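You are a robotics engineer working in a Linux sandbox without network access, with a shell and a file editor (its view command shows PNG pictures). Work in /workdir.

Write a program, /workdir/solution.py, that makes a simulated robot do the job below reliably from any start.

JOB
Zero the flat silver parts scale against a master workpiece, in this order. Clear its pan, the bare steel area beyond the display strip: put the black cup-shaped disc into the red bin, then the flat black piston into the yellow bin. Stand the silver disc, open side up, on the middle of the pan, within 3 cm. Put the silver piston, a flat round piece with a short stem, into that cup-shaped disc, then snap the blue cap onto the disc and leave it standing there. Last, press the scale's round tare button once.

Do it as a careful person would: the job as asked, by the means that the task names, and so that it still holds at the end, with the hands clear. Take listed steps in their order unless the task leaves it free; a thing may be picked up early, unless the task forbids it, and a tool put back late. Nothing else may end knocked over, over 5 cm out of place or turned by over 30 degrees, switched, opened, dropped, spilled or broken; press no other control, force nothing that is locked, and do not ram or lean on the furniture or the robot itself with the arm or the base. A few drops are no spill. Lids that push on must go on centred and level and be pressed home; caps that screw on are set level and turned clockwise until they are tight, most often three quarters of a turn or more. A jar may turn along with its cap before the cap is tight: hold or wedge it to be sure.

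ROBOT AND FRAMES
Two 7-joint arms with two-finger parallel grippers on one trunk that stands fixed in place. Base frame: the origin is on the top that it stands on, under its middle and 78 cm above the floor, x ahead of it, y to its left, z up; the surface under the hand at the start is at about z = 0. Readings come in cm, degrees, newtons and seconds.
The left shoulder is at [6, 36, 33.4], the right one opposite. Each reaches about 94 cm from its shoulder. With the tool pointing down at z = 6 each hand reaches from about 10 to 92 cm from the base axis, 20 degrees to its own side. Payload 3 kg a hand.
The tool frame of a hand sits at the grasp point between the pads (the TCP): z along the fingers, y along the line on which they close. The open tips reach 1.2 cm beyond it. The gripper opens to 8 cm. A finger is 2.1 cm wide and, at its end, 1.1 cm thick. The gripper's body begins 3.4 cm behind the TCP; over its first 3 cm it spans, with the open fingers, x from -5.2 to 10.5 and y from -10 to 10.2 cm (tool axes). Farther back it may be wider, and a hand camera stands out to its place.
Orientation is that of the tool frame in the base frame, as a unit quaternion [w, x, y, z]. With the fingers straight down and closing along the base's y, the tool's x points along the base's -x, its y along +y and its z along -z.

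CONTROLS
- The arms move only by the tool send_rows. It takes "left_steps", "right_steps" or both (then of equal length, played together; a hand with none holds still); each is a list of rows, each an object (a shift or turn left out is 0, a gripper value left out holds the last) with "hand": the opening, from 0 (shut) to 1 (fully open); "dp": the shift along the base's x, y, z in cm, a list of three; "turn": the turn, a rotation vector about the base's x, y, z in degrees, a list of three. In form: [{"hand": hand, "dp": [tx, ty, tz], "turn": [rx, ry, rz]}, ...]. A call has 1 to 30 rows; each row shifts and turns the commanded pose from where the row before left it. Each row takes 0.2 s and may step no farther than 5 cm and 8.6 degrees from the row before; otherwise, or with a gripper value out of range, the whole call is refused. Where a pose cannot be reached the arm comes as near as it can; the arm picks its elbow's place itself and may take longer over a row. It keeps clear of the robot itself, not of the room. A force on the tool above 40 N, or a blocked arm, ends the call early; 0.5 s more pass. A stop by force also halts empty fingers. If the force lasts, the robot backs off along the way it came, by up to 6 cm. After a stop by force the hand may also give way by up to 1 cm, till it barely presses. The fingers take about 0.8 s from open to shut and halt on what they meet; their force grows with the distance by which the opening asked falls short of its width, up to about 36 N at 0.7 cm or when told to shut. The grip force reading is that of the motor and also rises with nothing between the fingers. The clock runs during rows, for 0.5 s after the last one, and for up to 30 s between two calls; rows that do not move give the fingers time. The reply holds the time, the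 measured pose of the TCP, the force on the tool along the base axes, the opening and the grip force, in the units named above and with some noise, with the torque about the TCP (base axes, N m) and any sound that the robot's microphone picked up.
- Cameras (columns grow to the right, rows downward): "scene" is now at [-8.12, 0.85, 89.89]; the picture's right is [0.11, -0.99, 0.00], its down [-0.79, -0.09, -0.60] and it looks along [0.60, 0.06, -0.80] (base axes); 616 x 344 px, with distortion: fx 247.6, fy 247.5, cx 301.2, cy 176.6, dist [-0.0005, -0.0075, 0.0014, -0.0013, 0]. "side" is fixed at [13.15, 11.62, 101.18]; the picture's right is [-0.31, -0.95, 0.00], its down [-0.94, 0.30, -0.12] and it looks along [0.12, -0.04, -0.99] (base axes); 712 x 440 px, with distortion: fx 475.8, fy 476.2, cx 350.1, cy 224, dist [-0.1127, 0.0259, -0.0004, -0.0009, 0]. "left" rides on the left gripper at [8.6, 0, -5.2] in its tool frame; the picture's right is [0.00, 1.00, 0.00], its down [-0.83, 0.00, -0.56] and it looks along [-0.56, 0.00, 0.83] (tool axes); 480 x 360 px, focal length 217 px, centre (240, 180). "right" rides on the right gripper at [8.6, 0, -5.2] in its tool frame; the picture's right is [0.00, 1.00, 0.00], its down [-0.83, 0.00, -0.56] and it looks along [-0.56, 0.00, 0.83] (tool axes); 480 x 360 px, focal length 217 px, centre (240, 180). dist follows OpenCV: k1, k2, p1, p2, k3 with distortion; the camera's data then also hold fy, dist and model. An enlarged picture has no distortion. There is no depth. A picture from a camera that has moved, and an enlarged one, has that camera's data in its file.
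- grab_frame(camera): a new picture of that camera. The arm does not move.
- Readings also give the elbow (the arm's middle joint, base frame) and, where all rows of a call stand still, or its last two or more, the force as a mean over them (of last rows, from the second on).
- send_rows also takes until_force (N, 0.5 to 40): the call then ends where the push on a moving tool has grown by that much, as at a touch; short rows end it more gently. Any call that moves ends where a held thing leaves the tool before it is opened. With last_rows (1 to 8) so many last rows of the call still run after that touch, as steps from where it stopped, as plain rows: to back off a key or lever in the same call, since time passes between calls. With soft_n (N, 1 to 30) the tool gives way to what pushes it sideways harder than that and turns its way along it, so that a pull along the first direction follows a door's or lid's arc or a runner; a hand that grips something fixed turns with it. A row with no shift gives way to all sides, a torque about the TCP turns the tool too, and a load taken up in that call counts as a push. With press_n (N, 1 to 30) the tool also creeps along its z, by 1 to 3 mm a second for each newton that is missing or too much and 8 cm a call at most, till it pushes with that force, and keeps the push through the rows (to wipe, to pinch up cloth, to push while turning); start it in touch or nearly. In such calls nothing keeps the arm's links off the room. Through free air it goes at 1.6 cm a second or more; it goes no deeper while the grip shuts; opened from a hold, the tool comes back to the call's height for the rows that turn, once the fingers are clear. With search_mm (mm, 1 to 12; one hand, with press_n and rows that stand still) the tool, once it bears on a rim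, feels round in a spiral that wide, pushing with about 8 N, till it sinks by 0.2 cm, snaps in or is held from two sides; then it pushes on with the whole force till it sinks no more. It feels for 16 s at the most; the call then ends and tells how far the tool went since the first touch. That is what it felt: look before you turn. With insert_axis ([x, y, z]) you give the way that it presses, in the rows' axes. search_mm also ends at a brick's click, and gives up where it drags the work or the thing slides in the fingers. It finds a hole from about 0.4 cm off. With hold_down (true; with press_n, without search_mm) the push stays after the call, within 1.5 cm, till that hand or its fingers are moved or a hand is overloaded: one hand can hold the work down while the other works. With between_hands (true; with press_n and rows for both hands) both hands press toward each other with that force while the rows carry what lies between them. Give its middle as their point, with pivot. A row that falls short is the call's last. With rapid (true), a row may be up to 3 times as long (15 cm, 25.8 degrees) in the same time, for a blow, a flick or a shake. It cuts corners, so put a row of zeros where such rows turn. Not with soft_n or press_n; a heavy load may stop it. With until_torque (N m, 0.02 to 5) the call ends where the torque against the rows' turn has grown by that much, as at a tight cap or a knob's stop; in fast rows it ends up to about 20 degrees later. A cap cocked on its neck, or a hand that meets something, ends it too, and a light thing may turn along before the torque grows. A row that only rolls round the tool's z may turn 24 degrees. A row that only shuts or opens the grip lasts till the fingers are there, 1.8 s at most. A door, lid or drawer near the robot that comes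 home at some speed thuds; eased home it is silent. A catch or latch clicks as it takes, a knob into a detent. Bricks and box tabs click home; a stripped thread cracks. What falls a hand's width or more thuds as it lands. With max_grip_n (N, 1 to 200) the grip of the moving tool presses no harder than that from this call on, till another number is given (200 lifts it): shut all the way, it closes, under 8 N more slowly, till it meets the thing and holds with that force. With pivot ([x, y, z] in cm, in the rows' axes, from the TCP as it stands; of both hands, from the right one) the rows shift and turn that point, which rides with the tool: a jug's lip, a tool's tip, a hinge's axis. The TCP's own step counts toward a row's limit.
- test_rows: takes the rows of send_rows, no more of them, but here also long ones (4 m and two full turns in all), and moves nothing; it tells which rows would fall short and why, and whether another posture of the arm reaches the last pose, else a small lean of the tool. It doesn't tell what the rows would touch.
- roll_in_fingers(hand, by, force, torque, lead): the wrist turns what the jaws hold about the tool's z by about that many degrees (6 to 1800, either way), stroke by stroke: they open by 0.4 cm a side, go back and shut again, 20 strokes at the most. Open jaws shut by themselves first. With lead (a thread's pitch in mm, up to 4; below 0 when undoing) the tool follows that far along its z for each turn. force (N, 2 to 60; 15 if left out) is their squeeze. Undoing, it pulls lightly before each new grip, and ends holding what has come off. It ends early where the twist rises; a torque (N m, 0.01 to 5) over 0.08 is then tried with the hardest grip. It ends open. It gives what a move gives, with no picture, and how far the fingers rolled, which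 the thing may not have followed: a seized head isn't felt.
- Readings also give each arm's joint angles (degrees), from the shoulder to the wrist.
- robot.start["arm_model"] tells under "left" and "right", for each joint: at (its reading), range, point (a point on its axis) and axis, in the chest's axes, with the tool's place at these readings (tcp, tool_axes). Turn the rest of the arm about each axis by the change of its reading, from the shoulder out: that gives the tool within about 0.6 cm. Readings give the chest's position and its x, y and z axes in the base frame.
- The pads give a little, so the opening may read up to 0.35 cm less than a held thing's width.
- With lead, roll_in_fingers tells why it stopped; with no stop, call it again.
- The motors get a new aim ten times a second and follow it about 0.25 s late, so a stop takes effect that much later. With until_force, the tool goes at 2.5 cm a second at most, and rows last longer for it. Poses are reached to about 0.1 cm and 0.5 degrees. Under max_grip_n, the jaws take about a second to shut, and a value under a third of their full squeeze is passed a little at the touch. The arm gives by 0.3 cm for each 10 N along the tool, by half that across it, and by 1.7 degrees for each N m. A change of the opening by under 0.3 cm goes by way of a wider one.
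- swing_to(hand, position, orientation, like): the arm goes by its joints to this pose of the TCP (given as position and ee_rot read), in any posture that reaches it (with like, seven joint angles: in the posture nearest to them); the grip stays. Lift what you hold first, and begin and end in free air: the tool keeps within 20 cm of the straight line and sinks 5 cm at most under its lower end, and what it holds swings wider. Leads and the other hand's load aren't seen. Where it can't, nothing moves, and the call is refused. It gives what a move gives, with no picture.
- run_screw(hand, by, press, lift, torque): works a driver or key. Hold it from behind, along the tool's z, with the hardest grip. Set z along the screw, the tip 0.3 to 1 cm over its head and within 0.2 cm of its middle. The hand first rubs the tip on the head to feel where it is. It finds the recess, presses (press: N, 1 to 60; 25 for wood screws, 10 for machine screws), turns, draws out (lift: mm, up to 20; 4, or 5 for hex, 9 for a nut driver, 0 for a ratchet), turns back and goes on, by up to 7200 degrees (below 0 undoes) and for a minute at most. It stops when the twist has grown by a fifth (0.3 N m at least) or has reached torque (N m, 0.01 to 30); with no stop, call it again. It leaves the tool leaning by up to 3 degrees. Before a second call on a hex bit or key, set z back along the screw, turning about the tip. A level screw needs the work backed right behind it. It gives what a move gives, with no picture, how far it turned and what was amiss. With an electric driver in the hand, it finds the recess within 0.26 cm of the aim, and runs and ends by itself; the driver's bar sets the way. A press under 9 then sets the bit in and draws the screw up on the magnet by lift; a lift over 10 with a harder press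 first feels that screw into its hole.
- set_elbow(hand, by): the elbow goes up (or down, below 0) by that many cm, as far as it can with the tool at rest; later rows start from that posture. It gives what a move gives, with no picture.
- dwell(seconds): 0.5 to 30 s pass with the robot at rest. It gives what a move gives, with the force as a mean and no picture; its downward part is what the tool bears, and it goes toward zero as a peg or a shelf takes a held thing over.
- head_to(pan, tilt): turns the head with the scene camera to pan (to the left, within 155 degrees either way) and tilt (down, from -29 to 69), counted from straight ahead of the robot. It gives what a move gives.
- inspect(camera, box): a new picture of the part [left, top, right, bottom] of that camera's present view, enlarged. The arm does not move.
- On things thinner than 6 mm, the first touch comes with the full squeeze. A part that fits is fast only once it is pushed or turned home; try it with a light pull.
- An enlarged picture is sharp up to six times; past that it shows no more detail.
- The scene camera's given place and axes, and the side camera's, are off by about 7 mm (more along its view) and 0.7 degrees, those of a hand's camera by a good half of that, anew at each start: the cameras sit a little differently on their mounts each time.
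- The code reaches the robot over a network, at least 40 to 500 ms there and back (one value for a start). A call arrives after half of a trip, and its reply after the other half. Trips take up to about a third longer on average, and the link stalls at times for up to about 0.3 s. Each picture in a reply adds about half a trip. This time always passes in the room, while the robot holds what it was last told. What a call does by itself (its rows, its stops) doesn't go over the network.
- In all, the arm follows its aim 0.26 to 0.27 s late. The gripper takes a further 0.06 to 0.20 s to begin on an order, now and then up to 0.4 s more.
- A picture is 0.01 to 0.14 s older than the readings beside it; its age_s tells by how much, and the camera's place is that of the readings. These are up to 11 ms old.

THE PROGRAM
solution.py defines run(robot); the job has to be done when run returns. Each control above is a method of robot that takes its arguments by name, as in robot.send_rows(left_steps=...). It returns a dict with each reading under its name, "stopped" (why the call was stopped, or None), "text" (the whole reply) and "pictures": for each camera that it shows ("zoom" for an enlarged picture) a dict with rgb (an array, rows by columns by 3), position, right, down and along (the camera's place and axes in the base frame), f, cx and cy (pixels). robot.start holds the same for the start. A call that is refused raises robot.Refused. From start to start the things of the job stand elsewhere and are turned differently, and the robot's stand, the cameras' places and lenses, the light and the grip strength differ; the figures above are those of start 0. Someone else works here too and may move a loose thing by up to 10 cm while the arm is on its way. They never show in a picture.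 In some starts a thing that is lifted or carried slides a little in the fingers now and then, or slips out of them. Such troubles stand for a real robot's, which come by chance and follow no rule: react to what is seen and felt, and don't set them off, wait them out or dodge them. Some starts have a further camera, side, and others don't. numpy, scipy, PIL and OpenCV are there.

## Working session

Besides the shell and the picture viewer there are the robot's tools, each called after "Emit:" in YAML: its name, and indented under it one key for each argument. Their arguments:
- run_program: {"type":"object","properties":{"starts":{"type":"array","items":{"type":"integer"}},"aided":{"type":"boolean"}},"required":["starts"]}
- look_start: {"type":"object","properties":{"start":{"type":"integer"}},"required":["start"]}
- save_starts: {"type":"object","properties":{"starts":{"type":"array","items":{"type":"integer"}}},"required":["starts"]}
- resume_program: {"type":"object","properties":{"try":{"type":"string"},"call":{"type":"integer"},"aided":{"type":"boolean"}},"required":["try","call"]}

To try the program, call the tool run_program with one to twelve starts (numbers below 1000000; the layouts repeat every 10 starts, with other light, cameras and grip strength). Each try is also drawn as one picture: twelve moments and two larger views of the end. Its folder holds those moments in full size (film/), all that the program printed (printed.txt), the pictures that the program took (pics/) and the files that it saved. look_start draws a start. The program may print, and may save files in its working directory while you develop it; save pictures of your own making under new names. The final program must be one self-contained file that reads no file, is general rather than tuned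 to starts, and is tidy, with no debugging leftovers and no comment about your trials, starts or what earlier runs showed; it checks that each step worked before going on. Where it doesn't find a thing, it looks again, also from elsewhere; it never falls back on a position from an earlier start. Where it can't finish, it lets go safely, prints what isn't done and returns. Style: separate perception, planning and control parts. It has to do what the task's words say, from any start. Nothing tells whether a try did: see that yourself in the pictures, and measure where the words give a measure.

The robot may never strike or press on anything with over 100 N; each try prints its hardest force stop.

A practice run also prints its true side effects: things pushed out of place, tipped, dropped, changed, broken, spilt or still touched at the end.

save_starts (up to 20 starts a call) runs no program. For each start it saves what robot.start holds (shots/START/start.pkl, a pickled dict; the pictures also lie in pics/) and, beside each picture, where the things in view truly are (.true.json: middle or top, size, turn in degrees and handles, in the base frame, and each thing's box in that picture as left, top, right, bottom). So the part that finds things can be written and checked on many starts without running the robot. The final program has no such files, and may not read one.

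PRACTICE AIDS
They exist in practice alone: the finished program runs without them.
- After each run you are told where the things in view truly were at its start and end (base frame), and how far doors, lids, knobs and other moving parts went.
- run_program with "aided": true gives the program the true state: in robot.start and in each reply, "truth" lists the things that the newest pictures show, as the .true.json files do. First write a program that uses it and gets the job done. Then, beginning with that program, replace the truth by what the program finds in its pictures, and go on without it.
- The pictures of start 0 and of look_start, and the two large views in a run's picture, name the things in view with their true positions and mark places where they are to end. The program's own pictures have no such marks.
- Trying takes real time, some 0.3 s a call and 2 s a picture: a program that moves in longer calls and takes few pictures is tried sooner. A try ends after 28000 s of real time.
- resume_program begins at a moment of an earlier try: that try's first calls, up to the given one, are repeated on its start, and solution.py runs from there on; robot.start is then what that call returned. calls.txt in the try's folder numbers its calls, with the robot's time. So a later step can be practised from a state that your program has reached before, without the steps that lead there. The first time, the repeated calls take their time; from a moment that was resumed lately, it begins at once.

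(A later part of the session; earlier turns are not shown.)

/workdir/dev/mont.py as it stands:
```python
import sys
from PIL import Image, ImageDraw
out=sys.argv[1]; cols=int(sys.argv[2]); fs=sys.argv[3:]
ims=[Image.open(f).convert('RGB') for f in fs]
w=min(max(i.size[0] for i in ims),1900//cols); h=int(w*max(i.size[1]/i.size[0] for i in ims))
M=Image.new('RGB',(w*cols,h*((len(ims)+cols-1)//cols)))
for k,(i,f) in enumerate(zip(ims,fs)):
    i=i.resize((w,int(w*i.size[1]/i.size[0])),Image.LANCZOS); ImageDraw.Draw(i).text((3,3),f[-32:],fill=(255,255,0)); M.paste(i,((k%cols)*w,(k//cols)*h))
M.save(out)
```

Emit:
run_program:
  starts: [700310,711421,722532,733643,744754,755865,766976,777087,788198,799209,810313,821428]

```text
start 700310: the program ran to its end; ended at 334 s after 194 calls; force stops 0; side effects: none; picture: runs/079_start700310/film.png
truly, at the start (base frame, cm): disc middle [30.8, 6.7, 2.9], turned -151.0 degrees; rejects bin middle [39.5, 31.0, 2.5], turned -84.0 degrees; piston middle [36.3, 13.3, 2.6], turned -117.0 degrees; pistons bin middle [49.5, -13.6, 2.5], turned 88.0 degrees; disc middle [25.3, 22.3, 1.3], turned 169.0 degrees; parts scale pan top [33.3, 10.2, 1.8], turned -90.0 degrees; piston middle [48.0, 10.4, 0.8], turned -123.0 degrees; parts scale tare button middle [25.3, 5.0, 1.9], slid to -0.0 (shut 0.0, open 0.2); pallet plate middle [59.5, 9.8, 13.0], turned 0.0 degrees; disc middle [56.4, 16.1, 16.1], turned 0.0 degrees; emergency stop middle [49.0, 44.9, 8.1], slid to 0.0 (shut 0.0, open 0.8); conveyor stop button middle [43.2, 44.9, 6.0], slid to -0.0 (shut 0.0, open 0.4); conveyor start button middle [43.2, 48.8, 6.0], slid to -0.0 (shut 0.0, open 0.4); cap middle [42.0, -1.8, 0.4], turned 0.0 degrees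; belt speed dial middle [44.1, 53.5, 6.4], turned to 0.0 degrees (shut -45.0, open 45.0); destination switch middle [44.3, 60.3, 6.4], turned to -45.0 degrees (shut -45.0, open 45.0)
truly, at the end (base frame, cm): disc middle [39.4, 30.7, 1.4], turned 179.0 degrees; rejects bin middle [39.5, 31.0, 2.5], turned -84.0 degrees; piston middle [49.1, -14.5, 1.1], turned -147.0 degrees; pistons bin middle [49.5, -13.6, 2.5], turned 88.0 degrees; disc middle [33.3, 10.5, 3.1], turned 175.0 degrees; parts scale pan top [33.3, 10.2, 1.8], turned -90.0 degrees; piston middle [33.2, 10.5, 3.1], turned -125.0 degrees; parts scale tare button middle [25.3, 5.0, 1.9], slid to -0.0 (shut 0.0, open 0.2); pallet gate middle [47.1, 70.0, 13.5], slid to 0.0 (shut 0.0, open 2.4); belt speed dial middle [44.1, 53.5, 6.4], turned to 0.0 degrees (shut -45.0, open 45.0); destination switch middle [44.3, 60.3, 6.4], turned to -45.0 degrees (shut -45.0, open 45.0); conveyor start button middle [43.2, 48.8, 6.0], slid to -0.0 (shut 0.0, open 0.4); main switch middle [49.6, 60.3, 6.4], turned to 90.0 degrees (shut 0.0, open 90.0); emergency stop middle [49.0, 44.9, 8.1], slid to 0.0 (shut 0.0, open 0.8); conveyor stop button middle [43.2, 44.9, 6.0], slid to -0.0 (shut 0.0, open 0.4); disc tray middle [26.5, 60.0, 0.8], turned 0.0 degrees
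truly, parts that move: parts scale tare button slides from 0 (shut) to 2 (open) mm: -0 at the start, -0 to -0 on the way, -0 at the end; emergency stop slides from 0 (shut) to 8 (open) mm: 0 at the start, 0 to 0 on the way, 0 at the end; conveyor stop button slides from 0 (shut) to 4 (open) mm: -0 at the start, -0 to -0 on the way, -0 at the end; conveyor start button slides from 0 (shut) to 4 (open) mm: -0 at the start, -0 to -0 on the way, -0 at the end; belt speed dial turns from -45 (shut) to 45 (open) degrees: 0 at the start, 0 to 0 on the way, 0 at the end; destination switch turns from -45 (shut) to 45 (open) degrees: -45 at the start, -45 to -45 on the way, -45 at the end; pallet gate slides from 0 (shut) to 24 (open) mm: 0 at the start, 0 to 0 on the way, 0 at the end; main switch turns from 0 (shut) to 90 (open) degrees: 90 at the start, 90 to 90 on the way, 90 at the end
Done.

start 711421: the program ran to its end; ended at 437 s after 214 calls; force stops 0; side effects: none; picture: runs/079_start711421/film.png
truly, at the start (base frame, cm): disc middle [26.0, -6.3, 2.9], turned 133.0 degrees; rejects bin middle [30.3, 30.7, 2.5], turned 11.0 degrees; piston middle [30.8, 4.4, 2.6], turned 67.0 degrees; pistons bin middle [35.9, -24.0, 2.5], turned -4.0 degrees; disc middle [24.5, 16.5, 1.3], turned -167.0 degrees; parts scale pan top [28.3, -0.5, 1.8], turned -90.0 degrees; piston middle [39.4, 4.1, 0.8], turned -43.0 degrees; parts scale tare button middle [20.3, -5.7, 1.9], slid to -0.0 (shut 0.0, open 0.2); disc middle [51.4, 16.1, 16.1], turned 0.0 degrees; emergency stop middle [44.0, 44.9, 8.1], slid to 0.0 (shut 0.0, open 0.8); pallet plate middle [54.5, 9.8, 13.0], turned 0.0 degrees; conveyor stop button middle [38.2, 44.9, 6.0],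 slid to -0.0 (shut 0.0, open 0.4); conveyor start button middle [38.2, 48.8, 6.0], slid to -0.0 (shut 0.0, open 0.4); belt speed dial middle [39.1, 53.5, 6.4], turned to 0.0 degrees (shut -45.0, open 45.0); main switch middle [44.6, 60.3, 6.4], turned to 90.0 degrees (shut 0.0, open 90.0); cap middle [37.0, -12.5, 0.4], turned 0.0 degrees
truly, at the end (base frame, cm): disc middle [30.3, 30.5, 1.4], turned 163.0 degrees; rejects bin middle [30.3, 30.7, 2.5], turned 12.0 degrees; piston middle [35.3, -23.5, 1.1], turned 46.0 degrees; pistons bin middle [35.9, -24.0, 2.5], turned -4.0 degrees; disc middle [28.3, -0.3, 3.1], turned -164.0 degrees; parts scale pan top [28.3, -0.5, 1.8], turned -90.0 degrees; piston middle [28.4, -0.3, 3.1], turned -44.0 degrees; parts scale tare button middle [20.3, -5.7, 1.9], slid to -0.0 (shut 0.0, open 0.2); pallet gate middle [42.1, 70.0, 13.5], slid to 0.0 (shut 0.0, open 2.4); belt speed dial middle [39.1, 53.5, 6.4], turned to 0.0 degrees (shut -45.0, open 45.0); destination switch middle [39.3, 60.3, 6.4], turned to -45.0 degrees (shut -45.0, open 45.0); conveyor start button middle [38.2, 48.8, 6.0], slid to -0.0 (shut 0.0, open 0.4); main switch middle [44.6, 60.3, 6.4], turned to 90.0 degrees (shut 0.0, open 90.0); emergency stop middle [44.0, 44.9, 8.1], slid to 0.0 (shut 0.0, open 0.8); conveyor stop button middle [38.2, 44.9, 6.0], slid to -0.0 (shut 0.0, open 0.4); disc tray middle [21.5, 60.0, 0.8], turned 0.0 degrees
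truly, parts that move: parts scale tare button slides from 0 (shut) to 2 (open) mm: -0 at the start, -0 to -0 on the way, -0 at the end; emergency stop slides from 0 (shut) to 8 (open) mm: 0 at the start, 0 to 0 on the way, 0 at the end; conveyor stop button slides from 0 (shut) to 4 (open) mm: -0 at the start, -0 to -0 on the way, -0 at the end; conveyor start button slides from 0 (shut) to 4 (open) mm: -0 at the start, -0 to -0 on the way, -0 at the end; belt speed dial turns from -45 (shut) to 45 (open) degrees: 0 at the start, 0 to 0 on the way, 0 at the end; main switch turns from 0 (shut) to 90 (open) degrees: 90 at the start, 90 to 90 on the way, 90 at the end; pallet gate slides from 0 (shut) to 24 (open) mm: 0 at the start, 0 to 0 on the way, 0 at the end; destination switch turns from -45 (shut) to 45 (open) degrees: -45 at the start, -45 to -45 on the way, -45 at the end
Done.

start 722532: the program ran to its end; ended at 415 s after 213 calls; force stops 0; side effects: none; picture: runs/079_start722532/film.png
truly, at the start (base frame, cm): disc middle [26.4, -9.1, 2.9], turned 82.0 degrees; rejects bin middle [28.5, 18.9, 2.5], turned -75.0 degrees; piston middle [24.3, -2.6, 2.6], turned -93.0 degrees; pistons bin middle [39.5, -29.2, 2.5], turned 172.0 degrees; disc middle [15.5, 9.5, 1.3], turned 166.0 degrees; parts scale pan top [23.3, -4.8, 1.8], turned -90.0 degrees; piston middle [35.5, -1.4, 0.8], turned -10.0 degrees; parts scale tare button middle [15.3, -10.0, 1.9], slid to -0.0 (shut 0.0, open 0.2); disc middle [46.4, 11.1, 16.1], turned 0.0 degrees; pallet plate middle [49.5, 4.8, 13.0], turned 0.0 degrees; emergency stop middle [39.0, 39.9, 8.1], slid to 0.0 (shut 0.0, open 0.8); cap middle [32.0, -16.8, 0.4], turned 0.0 degrees
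truly, at the end (base frame, cm): disc middle [28.5, 18.2, 1.4], turned 52.0 degrees; rejects bin middle [28.5, 18.9, 2.5], turned -75.0 degrees; piston middle [38.7, -30.1, 1.1], turned -90.0 degrees; pistons bin middle [39.5, -29.2, 2.5], turned 172.0 degrees; disc middle [23.4, -4.7, 3.1], turned 176.0 degrees; parts scale pan top [23.3, -4.8, 1.8], turned -90.0 degrees; piston middle [23.3, -4.7, 3.1], turned 25.0 degrees; parts scale tare button middle [15.3, -10.0, 1.9], slid to -0.0 (shut 0.0, open 0.2); pallet gate middle [37.1, 65.0, 13.5], slid to 0.0 (shut 0.0, open 2.4); press lever middle [33.5, 90.5, 32.0], turned to -0.0 degrees (shut 0.0, open 90.0); destination switch middle [34.3, 55.3, 6.4], turned to -45.0 degrees (shut -45.0, open 45.0); main switch middle [39.6, 55.3, 6.4], turned to 90.0 degrees (shut 0.0, open 90.0); belt speed dial middle [34.1, 48.5, 6.4], turned to 0.0 degrees (shut -45.0, open 45.0); emergency stop middle [39.0, 39.9, 8.1], slid to 0.0 (shut 0.0, open 0.8); conveyor start button middle [33.2, 43.8, 6.0], slid to -0.0 (shut 0.0, open 0.4); conveyor stop button middle [33.2, 39.9, 6.0], slid to -0.0 (shut 0.0, open 0.4)
truly, parts that move: parts scale tare button slides from 0 (shut) to 2 (open) mm: -0 at the start, -0 to -0 on the way, -0 at the end; emergency stop slides from 0 (shut) to 8 (open) mm: 0 at the start, 0 to 0 on the way, 0 at the end; pallet gate slides from 0 (shut) to 24 (open) mm: 0 at the start, 0 to 0 on the way, 0 at the end; press lever turns from 0 (shut) to 90 (open) degrees: -0 at the start, -0 to -0 on the way, -0 at the end; destination switch turns from -45 (shut) to 45 (open) degrees: -45 at the start, -45 to -45 on the way, -45 at the end; main switch turns from 0 (shut) to 90 (open) degrees: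 90 at the start, 90 to 90 on the way, 90 at the end; belt speed dial turns from -45 (shut) to 45 (open) degrees: 0 at the start, 0 to 0 on the way, 0 at the end; conveyor start button slides from 0 (shut) to 4 (open) mm: -0 at the start, -0 to -0 on the way, -0 at the end
Done.

start 733643: the program ran to its end; ended at 306 s after 182 calls; force stops 0; side effects: none; picture: runs/079_start733643/film.png
truly, at the start (base frame, cm): disc middle [25.1, 2.6, 2.9], turned -81.0 degrees; rejects bin middle [26.4, 27.0, 2.5], turned -171.0 degrees; piston middle [23.5, 10.1, 2.6], turned 99.0 degrees; pistons bin middle [40.6, -28.5, 2.5], turned 78.0 degrees; disc middle [17.5, 17.0, 1.3], turned 0.0 degrees; parts scale pan top [20.8, 6.1, 1.8], turned -90.0 degrees; piston middle [36.9, 4.2, 0.8], turned -70.0 degrees; parts scale tare button middle [12.8, 0.9, 1.9], slid to -0.0 (shut 0.0, open 0.2); pallet plate middle [49.5, 9.8, 13.0], turned 0.0 degrees; disc middle [46.4, 16.1, 16.1], turned 0.0 degrees; emergency stop middle [39.0, 44.9, 8.1], slid to 0.0 (shut 0.0, open 0.8); conveyor stop button middle [33.2, 44.9, 6.0], slid to -0.0 (shut 0.0, open 0.4); conveyor start button middle [33.2, 48.8, 6.0], slid to -0.0 (shut 0.0, open 0.4); belt speed dial middle [34.1, 53.5, 6.4], turned to 0.0 degrees (shut -45.0, open 45.0); main switch middle [39.6, 60.3, 6.4], turned to 90.0 degrees (shut 0.0, open 90.0); destination switch middle [34.3, 60.3, 6.4], turned to -45.0 degrees (shut -45.0, open 45.0)
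truly, at the end (base frame, cm): disc middle [26.4, 27.0, 1.4], turned -40.0 degrees; rejects bin middle [26.4, 27.0, 2.5], turned -171.0 degrees; piston middle [40.8, -27.2, 1.1], turned 50.0 degrees; pistons bin middle [40.6, -28.5, 2.5], turned 78.0 degrees; disc middle [20.6, 5.7, 3.1], turned 0.0 degrees; parts scale pan top [20.8, 6.1, 1.8], turned -90.0 degrees; piston middle [20.5, 5.8, 3.1], turned -60.0 degrees; parts scale tare button middle [12.8, 0.9, 1.9], slid to -0.0 (shut 0.0, open 0.2); pallet gate middle [37.1, 70.0, 13.5], slid to 0.0 (shut 0.0, open 2.4); destination switch middle [34.3, 60.3, 6.4], turned to -45.0 degrees (shut -45.0, open 45.0); belt speed dial middle [34.1, 53.5, 6.4], turned to 0.0 degrees (shut -45.0, open 45.0); main switch middle [39.6, 60.3, 6.4], turned to 90.0 degrees (shut 0.0, open 90.0); emergency stop middle [39.0, 44.9, 8.1], slid to 0.0 (shut 0.0, open 0.8); conveyor start button middle [33.2, 48.8, 6.0], slid to -0.0 (shut 0.0, open 0.4); conveyor stop button middle [33.2, 44.9, 6.0], slid to -0.0 (shut 0.0, open 0.4); press lever middle [33.5, 95.5, 32.0], turned to -0.0 degrees (shut 0.0, open 90.0)
truly, parts that move: parts scale tare button slides from 0 (shut) to 2 (open) mm: -0 at the start, -0 to -0 on the way, -0 at the end; emergency stop slides from 0 (shut) to 8 (open) mm: 0 at the start, 0 to 0 on the way, 0 at the end; conveyor stop button slides from 0 (shut) to 4 (open) mm: -0 at the start, -0 to -0 on the way, -0 at the end; conveyor start button slides from 0 (shut) to 4 (open) mm: -0 at the start, -0 to -0 on the way, -0 at the end; belt speed dial turns from -45 (shut) to 45 (open) degrees: 0 at the start, 0 to 0 on the way, 0 at the end; main switch turns from 0 (shut) to 90 (open) degrees: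 90 at the start, 90 to 90 on the way, 90 at the end; destination switch turns from -45 (shut) to 45 (open) degrees: -45 at the start, -45 to -45 on the way, -45 at the end; pallet gate slides from 0 (shut) to 24 (open) mm: 0 at the start, 0 to 0 on the way, 0 at the end
Done.

start 744754: the program ran to its end; ended at 322 s after 209 calls; force stops 0; side effects: none; picture: runs/079_start744754/film.png
truly, at the start (base frame, cm): disc middle [21.8, 0.5, 2.9], turned -160.0 degrees; rejects bin middle [32.3, 23.0, 2.5], turned -165.0 degrees; piston middle [18.1, 7.2, 2.6], turned 32.0 degrees; pistons bin middle [38.4, -29.0, 2.5], turned -23.0 degrees; disc middle [16.5, 18.2, 1.3], turned -55.0 degrees; parts scale pan top [23.3, 5.5, 1.8], turned -90.0 degrees; piston middle [35.9, 7.1, 0.8], turned -166.0 degrees; parts scale tare button middle [15.3, 0.3, 1.9], slid to -0.0 (shut 0.0, open 0.2); emergency stop middle [39.0, 39.9, 8.1], slid to 0.0 (shut 0.0, open 0.8); pallet plate middle [49.5, 4.8, 13.0], turned 0.0 degrees; main switch middle [39.6, 55.3, 6.4], turned to 90.0 degrees (shut 0.0, open 90.0); belt speed dial middle [34.1, 48.5, 6.4], turned to 0.0 degrees (shut -45.0, open 45.0); conveyor stop button middle [33.2, 39.9, 6.0], slid to -0.0 (shut 0.0, open 0.4); conveyor start button middle [33.2, 43.8, 6.0], slid to -0.0 (shut 0.0, open 0.4); disc middle [46.4, 11.1, 16.1], turned 0.0 degrees; destination switch middle [34.3, 55.3, 6.4], turned to -45.0 degrees (shut -45.0, open 45.0)
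truly, at the end (base frame, cm): disc middle [32.4, 22.7, 1.4], turned -148.0 degrees; rejects bin middle [32.3, 23.0, 2.5], turned -165.0 degrees; piston middle [38.3, -29.5, 1.1], turned 0.0 degrees; pistons bin middle [38.4, -29.0, 2.5], turned -23.0 degrees; disc middle [23.1, 6.0, 3.1], turned -62.0 degrees; parts scale pan top [23.3, 5.5, 1.8], turned -90.0 degrees; piston middle [23.1, 6.0, 3.1], turned -155.0 degrees; parts scale tare button middle [15.3, 0.3, 1.9], slid to -0.0 (shut 0.0, open 0.2); pallet gate middle [37.1, 65.0, 13.5], slid to 0.0 (shut 0.0, open 2.4); press lever middle [33.5, 90.5, 32.0], turned to -0.0 degrees (shut 0.0, open 90.0); destination switch middle [34.3, 55.3, 6.4], turned to -45.0 degrees (shut -45.0, open 45.0); main switch middle [39.6, 55.3, 6.4], turned to 90.0 degrees (shut 0.0, open 90.0); belt speed dial middle [34.1, 48.5, 6.4], turned to 0.0 degrees (shut -45.0, open 45.0); emergency stop middle [39.0, 39.9, 8.1], slid to 0.0 (shut 0.0, open 0.8); conveyor start button middle [33.2, 43.8, 6.0], slid to -0.0 (shut 0.0, open 0.4); conveyor stop button middle [33.2, 39.9, 6.0], slid to -0.0 (shut 0.0, open 0.4)
truly, parts that move: parts scale tare button slides from 0 (shut) to 2 (open) mm: -0 at the start, -0 to -0 on the way, -0 at the end; emergency stop slides from 0 (shut) to 8 (open) mm: 0 at the start, 0 to 0 on the way, 0 at the end; main switch turns from 0 (shut) to 90 (open) degrees: 90 at the start, 90 to 90 on the way, 90 at the end; belt speed dial turns from -45 (shut) to 45 (open) degrees: 0 at the start, 0 to 0 on the way, 0 at the end; conveyor stop button slides from 0 (shut) to 4 (open) mm: -0 at the start, -0 to -0 on the way, -0 at the end; conveyor start button slides from 0 (shut) to 4 (open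) mm: -0 at the start, -0 to -0 on the way, -0 at the end; destination switch turns from -45 (shut) to 45 (open) degrees: -45 at the start, -45 to -45 on the way, -45 at the end; pallet gate slides from 0 (shut) to 24 (open) mm: 0 at the start, 0 to 0 on the way, 0 at the end
Setback: the right hand did not get to its place.
Done.

start 755865: the program ran to its end; ended at 489 s after 215 calls; force stops 0; side effects: none; picture: runs/079_start755865/film.png
truly, at the start (base frame, cm): disc middle [31.8, -8.2, 2.9], turned 38.0 degrees; rejects bin middle [29.0, 24.2, 2.5], turned -152.0 degrees; piston middle [26.2, 0.4, 2.6], turned -75.0 degrees; pistons bin middle [37.3, -34.8, 2.5], turned -7.0 degrees; disc middle [13.9, 10.1, 1.3], turned 53.0 degrees; parts scale pan top [28.3, -2.8, 1.8], turned -90.0 degrees; piston middle [39.3, 8.5, 0.8], turned 19.0 degrees; parts scale tare button middle [20.3, -8.0, 1.9], slid to -0.0 (shut 0.0, open 0.2); disc middle [51.4, 11.1, 16.1], turned 0.0 degrees; pallet plate middle [54.5, 4.8, 13.0], turned 0.0 degrees; emergency stop middle [44.0, 39.9, 8.1], slid to 0.0 (shut 0.0, open 0.8); conveyor stop button middle [38.2, 39.9, 6.0], slid to -0.0 (shut 0.0, open 0.4); conveyor start button middle [38.2, 43.8, 6.0], slid to -0.0 (shut 0.0, open 0.4); belt speed dial middle [39.1, 48.5, 6.4], turned to 0.0 degrees (shut -45.0, open 45.0); main switch middle [44.6, 55.3, 6.4], turned to 90.0 degrees (shut 0.0, open 90.0); destination switch middle [39.3, 55.3, 6.4], turned to -45.0 degrees (shut -45.0, open 45.0)
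truly, at the end (base frame, cm): disc middle [29.3, 23.9, 1.4], turned 107.0 degrees; rejects bin middle [29.0, 24.2, 2.5], turned -152.0 degrees; piston middle [37.0, -34.2, 1.1], turned -85.0 degrees; pistons bin middle [37.3, -34.8, 2.5], turned -7.0 degrees; disc middle [28.3, -2.6, 3.1], turned 51.0 degrees; parts scale pan top [28.3, -2.8, 1.8], turned -90.0 degrees; piston middle [28.3, -2.6, 3.1], turned 21.0 degrees; parts scale tare button middle [20.3, -8.0, 1.9], slid to -0.0 (shut 0.0, open 0.2); pallet gate middle [42.1, 65.0, 13.5], slid to 0.0 (shut 0.0, open 2.4); press lever middle [38.5, 90.5, 32.0], turned to -0.0 degrees (shut 0.0, open 90.0); destination switch middle [39.3, 55.3, 6.4], turned to -45.0 degrees (shut -45.0, open 45.0); belt speed dial middle [39.1, 48.5, 6.4], turned to 0.0 degrees (shut -45.0, open 45.0); main switch middle [44.6, 55.3, 6.4], turned to 90.0 degrees (shut 0.0, open 90.0); conveyor start button middle [38.2, 43.8, 6.0], slid to -0.0 (shut 0.0, open 0.4); emergency stop middle [44.0, 39.9, 8.1], slid to 0.0 (shut 0.0, open 0.8); conveyor stop button middle [38.2, 39.9, 6.0], slid to -0.0 (shut 0.0, open 0.4)
truly, parts that move: parts scale tare button slides from 0 (shut) to 2 (open) mm: -0 at the start, -0 to -0 on the way, -0 at the end; emergency stop slides from 0 (shut) to 8 (open) mm: 0 at the start, 0 to 0 on the way, 0 at the end; conveyor stop button slides from 0 (shut) to 4 (open) mm: -0 at the start, -0 to -0 on the way, -0 at the end; conveyor start button slides from 0 (shut) to 4 (open) mm: -0 at the start, -0 to -0 on the way, -0 at the end; belt speed dial turns from -45 (shut) to 45 (open) degrees: 0 at the start, 0 to 0 on the way, 0 at the end; main switch turns from 0 (shut) to 90 (open) degrees: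 90 at the start, 90 to 90 on the way, 90 at the end; destination switch turns from -45 (shut) to 45 (open) degrees: -45 at the start, -45 to -45 on the way, -45 at the end; pallet gate slides from 0 (shut) to 24 (open) mm: 0 at the start, 0 to 0 on the way, 0 at the end
Done.

start 766976: the program ran to its end; ended at 348 s after 217 calls; force stops 0; side effects: none; picture: runs/079_start766976/film.png
truly, at the start (base frame, cm): disc middle [26.9, 1.2, 2.9], turned -35.0 degrees; rejects bin middle [38.2, 29.2, 2.5], turned -23.0 degrees; piston middle [35.4, 6.0, 2.6], turned 106.0 degrees; pistons bin middle [41.5, -18.4, 2.5], turned 107.0 degrees; disc middle [19.7, 17.7, 1.3], turned -88.0 degrees; parts scale pan top [31.8, 6.1, 1.8], turned -90.0 degrees; piston middle [40.5, 10.0, 0.8], turned 0.0 degrees; parts scale tare button middle [23.8, 0.9, 1.9], slid to -0.0 (shut 0.0, open 0.2); pallet plate middle [49.5, 9.8, 13.0], turned 0.0 degrees; emergency stop middle [39.0, 44.9, 8.1], slid to 0.0 (shut 0.0, open 0.8); disc middle [46.4, 16.1, 16.1], turned 0.0 degrees; belt speed dial middle [34.1, 53.5, 6.4], turned to 0.0 degrees (shut -45.0, open 45.0); main switch middle [39.6, 60.3, 6.4], turned to 90.0 degrees (shut 0.0, open 90.0); destination switch middle [34.3, 60.3, 6.4], turned to -45.0 degrees (shut -45.0, open 45.0); cap middle [40.5, -6.0, 0.4], turned 0.0 degrees; pallet gate middle [37.1, 70.0, 13.5], slid to 0.0 (shut 0.0, open 2.4)
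truly, at the end (base frame, cm): disc middle [37.2, 28.9, 1.4], turned -104.0 degrees; rejects bin middle [38.2, 29.2, 2.5], turned -23.0 degrees; piston middle [41.6, -18.6, 1.1], turned 91.0 degrees; pistons bin middle [41.5, -18.4, 2.5], turned 107.0 degrees; disc middle [32.0, 6.3, 3.1], turned -79.0 degrees; parts scale pan top [31.8, 6.1, 1.8], turned -90.0 degrees; piston middle [32.0, 6.3, 3.1], turned 11.0 degrees; parts scale tare button middle [23.8, 0.9, 1.9], slid to -0.0 (shut 0.0, open 0.2); pallet gate middle [37.1, 70.0, 13.5], slid to 0.0 (shut 0.0, open 2.4); destination switch middle [34.3, 60.3, 6.4], turned to -45.0 degrees (shut -45.0, open 45.0); belt speed dial middle [34.1, 53.5, 6.4], turned to 0.0 degrees (shut -45.0, open 45.0); main switch middle [39.6, 60.3, 6.4], turned to 90.0 degrees (shut 0.0, open 90.0); emergency stop middle [39.0, 44.9, 8.1], slid to 0.0 (shut 0.0, open 0.8); press lever middle [33.5, 95.5, 32.0], turned to -0.0 degrees (shut 0.0, open 90.0); disc tray middle [16.5, 60.0, 0.8], turned 0.0 degrees
truly, parts that move: parts scale tare button slides from 0 (shut) to 2 (open) mm: -0 at the start, -0 to -0 on the way, -0 at the end; emergency stop slides from 0 (shut) to 8 (open) mm: 0 at the start, 0 to 0 on the way, 0 at the end; belt speed dial turns from -45 (shut) to 45 (open) degrees: 0 at the start, 0 to 0 on the way, 0 at the end; main switch turns from 0 (shut) to 90 (open) degrees: 90 at the start, 90 to 90 on the way, 90 at the end; destination switch turns from -45 (shut) to 45 (open) degrees: -45 at the start, -45 to -45 on the way, -45 at the end; pallet gate slides from 0 (shut) to 24 (open) mm: 0 at the start, 0 to 0 on the way, 0 at the end; conveyor stop button slides from 0 (shut) to 4 (open) mm: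 -0 at the start, -0 to -0 on the way, -0 at the end; conveyor start button slides from 0 (shut) to 4 (open) mm: -0 at the start, -0 to -0 on the way, -0 at the end
Setback: the blue cap slipped out of the fingers.
Setback: the blue cap was no longer under the fingers.
Setback: the blue cap was no longer under the fingers.
Setback: the blue cap was no longer under the fingers.
Setback: the blue cap was no longer under the fingers.
Setback: the blue cap was no longer under the fingers.
Not done: snap the blue cap on; press the tare button.

start 777087: the program ran to its end; ended at 340 s after 184 calls; force stops 0; side effects: none; picture: runs/079_start777087/film.png
truly, at the start (base frame, cm): disc middle [40.8, 1.3, 2.9], turned -11.0 degrees; rejects bin middle [38.3, 28.0, 2.5], turned 21.0 degrees; piston middle [37.0, 6.8, 2.6], turned -168.0 degrees; pistons bin middle [47.9, -24.4, 2.5], turned 166.0 degrees; disc middle [34.9, 14.4, 1.3], turned 76.0 degrees; parts scale pan top [36.7, 1.1, 1.8], turned -90.0 degrees; piston middle [47.3, 9.6, 0.8], turned 2.0 degrees; parts scale tare button middle [28.7, -4.1, 1.9], slid to -0.0 (shut 0.0, open 0.2); emergency stop middle [49.0, 39.9, 8.1], slid to 0.0 (shut 0.0, open 0.8); conveyor stop button middle [43.2, 39.9, 6.0], slid to -0.0 (shut 0.0, open 0.4); conveyor start button middle [43.2, 43.8, 6.0], slid to -0.0 (shut 0.0, open 0.4); belt speed dial middle [44.1, 48.5, 6.4], turned to 0.0 degrees (shut -45.0, open 45.0); disc middle [56.4, 11.1, 16.1], turned 0.0 degrees; main switch middle [49.6, 55.3, 6.4], turned to 90.0 degrees (shut 0.0, open 90.0); destination switch middle [44.3, 55.3, 6.4], turned to -45.0 degrees (shut -45.0, open 45.0); pallet gate middle [47.1, 65.0, 13.5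], slid to 0.0 (shut 0.0, open 2.4)
truly, at the end (base frame, cm): disc middle [38.2, 27.7, 1.4], turned 9.0 degrees; rejects bin middle [38.2, 28.0, 2.5], turned 21.0 degrees; piston middle [47.9, -25.0, 1.1], turned -172.0 degrees; pistons bin middle [47.9, -24.4, 2.5], turned 166.0 degrees; disc middle [37.6, 1.0, 3.1], turned 69.0 degrees; parts scale pan top [36.7, 1.1, 1.8], turned -90.0 degrees; piston middle [37.6, 1.0, 3.1], turned -1.0 degrees; parts scale tare button middle [28.7, -4.1, 1.9], slid to -0.0 (shut 0.0, open 0.2); pallet gate middle [47.1, 65.0, 13.5], slid to 0.0 (shut 0.0, open 2.4); press lever middle [43.5, 90.5, 32.0], turned to -0.0 degrees (shut 0.0, open 90.0); destination switch middle [44.3, 55.3, 6.4], turned to -45.0 degrees (shut -45.0, open 45.0); belt speed dial middle [44.1, 48.5, 6.4], turned to 0.0 degrees (shut -45.0, open 45.0); main switch middle [49.6, 55.3, 6.4], turned to 90.0 degrees (shut 0.0, open 90.0); conveyor start button middle [43.2, 43.8, 6.0], slid to -0.0 (shut 0.0, open 0.4); emergency stop middle [49.0, 39.9, 8.1], slid to 0.0 (shut 0.0, open 0.8); conveyor stop button middle [43.2, 39.9, 6.0], slid to -0.0 (shut 0.0, open 0.4)
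truly, parts that move: parts scale tare button slides from 0 (shut) to 2 (open) mm: -0 at the start, -0 to -0 on the way, -0 at the end; emergency stop slides from 0 (shut) to 8 (open) mm: 0 at the start, 0 to 0 on the way, 0 at the end; conveyor stop button slides from 0 (shut) to 4 (open) mm: -0 at the start, -0 to -0 on the way, -0 at the end; conveyor start button slides from 0 (shut) to 4 (open) mm: -0 at the start, -0 to -0 on the way, -0 at the end; belt speed dial turns from -45 (shut) to 45 (open) degrees: 0 at the start, 0 to 0 on the way, 0 at the end; main switch turns from 0 (shut) to 90 (open) degrees: 90 at the start, 90 to 90 on the way, 90 at the end; destination switch turns from -45 (shut) to 45 (open) degrees: -45 at the start, -45 to -45 on the way, -45 at the end; pallet gate slides from 0 (shut) to 24 (open) mm: 0 at the start, 0 to 0 on the way, 0 at the end
Setback: the black piston slipped out of the fingers.
Setback: the right arm was stopped (stopped in row 1 (right hand): the held thing left the tool; the commanded pose is now the measured one).
Done.

start 788198: the program ran to its end; ended at 479 s after 234 calls; force stops 0; side effects: none; picture: runs/079_start788198/film.png
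truly, at the start (base frame, cm): disc middle [22.1, -13.1, 2.9], turned 97.0 degrees; rejects bin middle [23.7, 18.7, 2.5], turned -157.0 degrees; piston middle [23.3, -4.4, 2.6], turned 0.0 degrees; pistons bin middle [27.2, -35.9, 2.5], turned -140.0 degrees; disc middle [14.9, 6.4, 1.3], turned 97.0 degrees; parts scale pan top [23.3, -7.9, 1.8], turned -90.0 degrees; piston middle [39.8, 0.6, 0.8], turned 28.0 degrees; parts scale tare button middle [15.3, -13.1, 1.9], slid to -0.0 (shut 0.0, open 0.2); disc middle [46.4, 11.1, 16.1], turned 0.0 degrees; pallet plate middle [49.5, 4.8, 13.0], turned 0.0 degrees; emergency stop middle [39.0, 39.9, 8.1], slid to 0.0 (shut 0.0, open 0.8); cap middle [32.0, -20.0, 0.4], turned 0.0 degrees; conveyor stop button middle [33.2, 39.9, 6.0], slid to -0.0 (shut 0.0, open 0.4)
truly, at the end (base frame, cm): disc middle [23.1, 18.4, 1.4], turned 138.0 degrees; rejects bin middle [23.7, 18.7, 2.5], turned -157.0 degrees; piston middle [28.5, -34.7, 1.1], turned -10.0 degrees; pistons bin middle [27.2, -35.9, 2.5], turned -140.0 degrees; disc middle [22.9, -8.1, 3.1], turned 90.0 degrees; parts scale pan top [23.3, -7.9, 1.8], turned -90.0 degrees; piston middle [22.9, -8.1, 3.1], turned 30.0 degrees; parts scale tare button middle [15.3, -13.1, 1.9], slid to -0.0 (shut 0.0, open 0.2); pallet gate middle [37.1, 65.0, 13.5], slid to 0.0 (shut 0.0, open 2.4); press lever middle [33.5, 90.5, 32.0], turned to -0.0 degrees (shut 0.0, open 90.0); destination switch middle [34.3, 55.3, 6.4], turned to -45.0 degrees (shut -45.0, open 45.0); main switch middle [39.6, 55.3, 6.4], turned to 90.0 degrees (shut 0.0, open 90.0); belt speed dial middle [34.1, 48.5, 6.4], turned to 0.0 degrees (shut -45.0, open 45.0); emergency stop middle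 [39.0, 39.9, 8.1], slid to 0.0 (shut 0.0, open 0.8); conveyor start button middle [33.2, 43.8, 6.0], slid to -0.0 (shut 0.0, open 0.4); conveyor stop button middle [33.2, 39.9, 6.0], slid to -0.0 (shut 0.0, open 0.4)
truly, parts that move: parts scale tare button slides from 0 (shut) to 2 (open) mm: -0 at the start, -0 to -0 on the way, -0 at the end; emergency stop slides from 0 (shut) to 8 (open) mm: 0 at the start, 0 to 0 on the way, 0 at the end; conveyor stop button slides from 0 (shut) to 4 (open) mm: -0 at the start, -0 to -0 on the way, -0 at the end; pallet gate slides from 0 (shut) to 24 (open) mm: 0 at the start, 0 to 0 on the way, 0 at the end; destination switch turns from -45 (shut) to 45 (open) degrees: -45 at the start, -45 to -45 on the way, -45 at the end; main switch turns from 0 (shut) to 90 (open) degrees: 90 at the start, 90 to 90 on the way, 90 at the end; belt speed dial turns from -45 (shut) to 45 (open) degrees: 0 at the start, 0 to 0 on the way, 0 at the end; conveyor start button slides from 0 (shut) to 4 (open) mm: -0 at the start, -0 to -0 on the way, -0 at the end
Setback: the silver disc slipped out of the fingers.
Done.

start 799209: the program ran to its end; ended at 415 s after 210 calls; force stops 0; side effects: none; picture: runs/079_start799209/film.png
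truly, at the start (base frame, cm): disc middle [30.7, -10.6, 2.9], turned 72.0 degrees; rejects bin middle [32.4, 23.5, 2.5], turned 101.0 degrees; piston middle [29.7, -3.0, 2.6], turned 47.0 degrees; pistons bin middle [37.8, -38.9, 2.5], turned -180.0 degrees; disc middle [29.2, 9.7, 1.3], turned -141.0 degrees; parts scale pan top [28.3, -7.9, 1.8], turned -90.0 degrees; piston middle [44.6, 0.3, 0.8], turned -21.0 degrees; parts scale tare button middle [20.3, -13.1, 1.9], slid to -0.0 (shut 0.0, open 0.2); disc middle [51.4, 6.1, 16.1], turned 0.0 degrees; pallet plate middle [54.5, -0.2, 13.0], turned 0.0 degrees; emergency stop middle [44.0, 34.9, 8.1], slid to 0.0 (shut 0.0, open 0.8); conveyor stop button middle [38.2, 34.9, 6.0], slid to -0.0 (shut 0.0, open 0.4); cap middle [37.0, -19.9, 0.4], turned 0.0 degrees; conveyor start button middle [38.2, 38.8, 6.0], slid to -0.0 (shut 0.0, open 0.4); belt speed dial middle [39.1, 43.5, 6.4], turned to 0.0 degrees (shut -45.0, open 45.0); main switch middle [44.6, 50.3, 6.4], turned to 90.0 degrees (shut 0.0, open 90.0)
truly, at the end (base frame, cm): disc middle [32.0, 22.9, 1.4], turned 54.0 degrees; rejects bin middle [32.4, 23.5, 2.5], turned 101.0 degrees; piston middle [39.9, -38.8, 1.1], turned -26.0 degrees; pistons bin middle [37.8, -38.9, 2.5], turned -180.0 degrees; disc middle [28.7, -8.2, 3.1], turned -136.0 degrees; parts scale pan top [28.3, -7.9, 1.8], turned -90.0 degrees; piston middle [28.7, -8.1, 3.1], turned -70.0 degrees; parts scale tare button middle [20.3, -13.1, 1.9], slid to -0.0 (shut 0.0, open 0.2); pallet gate middle [42.1, 60.0, 13.5], slid to 0.0 (shut 0.0, open 2.4); press lever middle [38.5, 85.5, 32.0], turned to -0.0 degrees (shut 0.0, open 90.0); destination switch middle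 [39.3, 50.3, 6.4], turned to -45.0 degrees (shut -45.0, open 45.0); main switch middle [44.6, 50.3, 6.4], turned to 90.0 degrees (shut 0.0, open 90.0); belt speed dial middle [39.1, 43.5, 6.4], turned to 0.0 degrees (shut -45.0, open 45.0); press ram middle [35.0, 90.0, 19.5], slid to 0.0 (shut 0.0, open 6.6); conveyor start button middle [38.2, 38.8, 6.0], slid to -0.0 (shut 0.0, open 0.4); emergency stop middle [44.0, 34.9, 8.1], slid to 0.0 (shut 0.0, open 0.8)
truly, parts that move: parts scale tare button slides from 0 (shut) to 2 (open) mm: -0 at the start, -0 to -0 on the way, -0 at the end; emergency stop slides from 0 (shut) to 8 (open) mm: 0 at the start, 0 to 0 on the way, 0 at the end; conveyor stop button slides from 0 (shut) to 4 (open) mm: -0 at the start, -0 to -0 on the way, -0 at the end; conveyor start button slides from 0 (shut) to 4 (open) mm: -0 at the start, -0 to -0 on the way, -0 at the end; belt speed dial turns from -45 (shut) to 45 (open) degrees: 0 at the start, 0 to 0 on the way, 0 at the end; main switch turns from 0 (shut) to 90 (open) degrees: 90 at the start, 90 to 90 on the way, 90 at the end; pallet gate slides from 0 (shut) to 24 (open) mm: 0 at the start, 0 to 0 on the way, 0 at the end; destination switch turns from -45 (shut) to 45 (open) degrees: -45 at the start, -45 to -45 on the way, -45 at the end
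Done.

start 810313: the program ran to its end; ended at 302 s after 180 calls; force stops 0; side effects: none; picture: runs/079_start810313/film.png
truly, at the start (base frame, cm): disc middle [25.1, 2.6, 2.9], turned -81.0 degrees; rejects bin middle [26.4, 27.0, 2.5], turned -171.0 degrees; piston middle [23.5, 10.1, 2.6], turned 99.0 degrees; pistons bin middle [40.6, -28.5, 2.5], turned 78.0 degrees; disc middle [17.5, 17.0, 1.3], turned 0.0 degrees; parts scale pan top [20.8, 6.1, 1.8], turned -90.0 degrees; piston middle [36.9, 4.2, 0.8], turned -70.0 degrees; parts scale tare button middle [12.8, 0.9, 1.9], slid to -0.0 (shut 0.0, open 0.2); emergency stop middle [39.0, 44.9, 8.1], slid to 0.0 (shut 0.0, open 0.8); pallet plate middle [49.5, 9.8, 13.0], turned 0.0 degrees; conveyor stop button middle [33.2, 44.9, 6.0], slid to -0.0 (shut 0.0, open 0.4); conveyor start button middle [33.2, 48.8, 6.0], slid to -0.0 (shut 0.0, open 0.4); belt speed dial middle [34.1, 53.5, 6.4], turned to 0.0 degrees (shut -45.0, open 45.0); main switch middle [39.6, 60.3, 6.4], turned to 90.0 degrees (shut 0.0, open 90.0); disc middle [46.4, 16.1, 16.1], turned 0.0 degrees; pallet gate middle [37.1, 70.0, 13.5], slid to 0.0 (shut 0.0, open 2.4)
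truly, at the end (base frame, cm): disc middle [26.3, 26.8, 1.4], turned -60.0 degrees; rejects bin middle [26.4, 27.0, 2.5], turned -171.0 degrees; piston middle [40.6, -26.0, 1.1], turned 50.0 degrees; pistons bin middle [40.6, -28.5, 2.5], turned 77.0 degrees; disc middle [20.8, 6.1, 3.1], turned 0.0 degrees; parts scale pan top [20.8, 6.1, 1.8], turned -90.0 degrees; piston middle [20.8, 6.1, 3.1], turned -60.0 degrees; parts scale tare button middle [12.8, 0.9, 1.9], slid to -0.0 (shut 0.0, open 0.2); pallet gate middle [37.1, 70.0, 13.5], slid to 0.0 (shut 0.0, open 2.4); belt speed dial middle [34.1, 53.5, 6.4], turned to 0.0 degrees (shut -45.0, open 45.0); destination switch middle [34.3, 60.3, 6.4], turned to -45.0 degrees (shut -45.0, open 45.0); main switch middle [39.6, 60.3, 6.4], turned to 90.0 degrees (shut 0.0, open 90.0); emergency stop middle [39.0, 44.9, 8.1], slid to 0.0 (shut 0.0, open 0.8); conveyor start button middle [33.2, 48.8, 6.0], slid to -0.0 (shut 0.0, open 0.4); conveyor stop button middle [33.2, 44.9, 6.0], slid to -0.0 (shut 0.0, open 0.4)
truly, parts that move: parts scale tare button slides from 0 (shut) to 2 (open) mm: -0 at the start, -0 to -0 on the way, -0 at the end; emergency stop slides from 0 (shut) to 8 (open) mm: 0 at the start, 0 to 0 on the way, 0 at the end; conveyor stop button slides from 0 (shut) to 4 (open) mm: -0 at the start, -0 to -0 on the way, -0 at the end; conveyor start button slides from 0 (shut) to 4 (open) mm: -0 at the start, -0 to -0 on the way, -0 at the end; belt speed dial turns from -45 (shut) to 45 (open) degrees: 0 at the start, 0 to 0 on the way, 0 at the end; main switch turns from 0 (shut) to 90 (open) degrees: 90 at the start, 90 to 90 on the way, 90 at the end; pallet gate slides from 0 (shut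) to 24 (open) mm: 0 at the start, 0 to 0 on the way, 0 at the end; destination switch turns from -45 (shut) to 45 (open) degrees: -45 at the start, -45 to -45 on the way, -45 at the end
Done.

start 821428: the program ran to its end; ended at 425 s after 228 calls; force stops 0; side effects: none; picture: runs/079_start821428/film.png
truly, at the start (base frame, cm): disc middle [22.1, -13.1, 2.9], turned 97.0 degrees; rejects bin middle [23.7, 18.7, 2.5], turned -157.0 degrees; piston middle [23.3, -4.4, 2.6], turned 0.0 degrees; pistons bin middle [27.2, -35.9, 2.5], turned -140.0 degrees; disc middle [14.9, 6.4, 1.3], turned 97.0 degrees; parts scale pan top [23.3, -7.9, 1.8], turned -90.0 degrees; piston middle [39.8, 0.6, 0.8], turned 28.0 degrees; parts scale tare button middle [15.3, -13.1, 1.9], slid to -0.0 (shut 0.0, open 0.2); disc middle [46.4, 11.1, 16.1], turned 0.0 degrees; pallet plate middle [49.5, 4.8, 13.0], turned 0.0 degrees; cap middle [32.0, -20.0, 0.4], turned 0.0 degrees
truly, at the end (base frame, cm): disc middle [23.5, 18.1, 1.4], turned 127.0 degrees; rejects bin middle [23.7, 18.7, 2.5], turned -157.0 degrees; piston middle [28.8, -34.4, 1.1], turned -8.0 degrees; pistons bin middle [27.2, -35.9, 2.5], turned -140.0 degrees; disc middle [23.1, -7.7, 3.1], turned 102.0 degrees; parts scale pan top [23.3, -7.9, 1.8], turned -90.0 degrees; piston middle [23.0, -7.7, 3.1], turned 18.0 degrees; parts scale tare button middle [15.3, -13.1, 1.9], slid to -0.0 (shut 0.0, open 0.2); pallet gate middle [37.1, 65.0, 13.5], slid to 0.0 (shut 0.0, open 2.4); destination switch middle [34.3, 55.3, 6.4], turned to -45.0 degrees (shut -45.0, open 45.0); main switch middle [39.6, 55.3, 6.4], turned to 90.0 degrees (shut 0.0, open 90.0); belt speed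 dial middle [34.1, 48.5, 6.4], turned to 0.0 degrees (shut -45.0, open 45.0); emergency stop middle [39.0, 39.9, 8.1], slid to 0.0 (shut 0.0, open 0.8); conveyor start button middle [33.2, 43.8, 6.0], slid to -0.0 (shut 0.0, open 0.4); conveyor stop button middle [33.2, 39.9, 6.0], slid to -0.0 (shut 0.0, open 0.4); disc tray middle [16.5, 55.0, 0.8], turned 0.0 degrees
truly, parts that move: parts scale tare button slides from 0 (shut) to 2 (open) mm: -0 at the start, -0 to -0 on the way, -0 at the end; pallet gate slides from 0 (shut) to 24 (open) mm: 0 at the start, 0 to 0 on the way, 0 at the end; destination switch turns from -45 (shut) to 45 (open) degrees: -45 at the start, -45 to -45 on the way, -45 at the end; main switch turns from 0 (shut) to 90 (open) degrees: 90 at the start, 90 to 90 on the way, 90 at the end; belt speed dial turns from -45 (shut) to 45 (open) degrees: 0 at the start, 0 to 0 on the way, 0 at the end; emergency stop slides from 0 (shut) to 8 (open) mm: 0 at the start, 0 to 0 on the way, 0 at the end; conveyor start button slides from 0 (shut) to 4 (open) mm: -0 at the start, -0 to -0 on the way, -0 at the end; conveyor stop button slides from 0 (shut) to 4 (open) mm: -0 at the start, -0 to -0 on the way, -0 at the end
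Done.
```

```bash
cd /workdir
ls runs/079_start766976/pics/*.png | tail -30 | xargs -n1 basename | tr '\n' ' '; python dev/mont.py pics/t766976.png 6 $(ls runs/079_start766976/pics/*.png | tail -30 | head -18)
```

```text
170_right.png 171_zoom.png 174_zoom.png 179_right.png 180_zoom.png 182_zoom.png 191_zoom.png 194_zoom.png 195_right.png 198_right.png 199_zoom.png 200_zoom.png 201_zoom.png 202_zoom.png 203_zoom.png 209_right.png 210_zoom.png 212_zoom.png 218_right.png 219_zoom.png 221_zoom.png 226_right.png 227_zoom.png 229_zoom.png 235_right.png 236_zoom.png 238_zoom.png 243_right.png 244_zoom.png 246_zoom.png 
```

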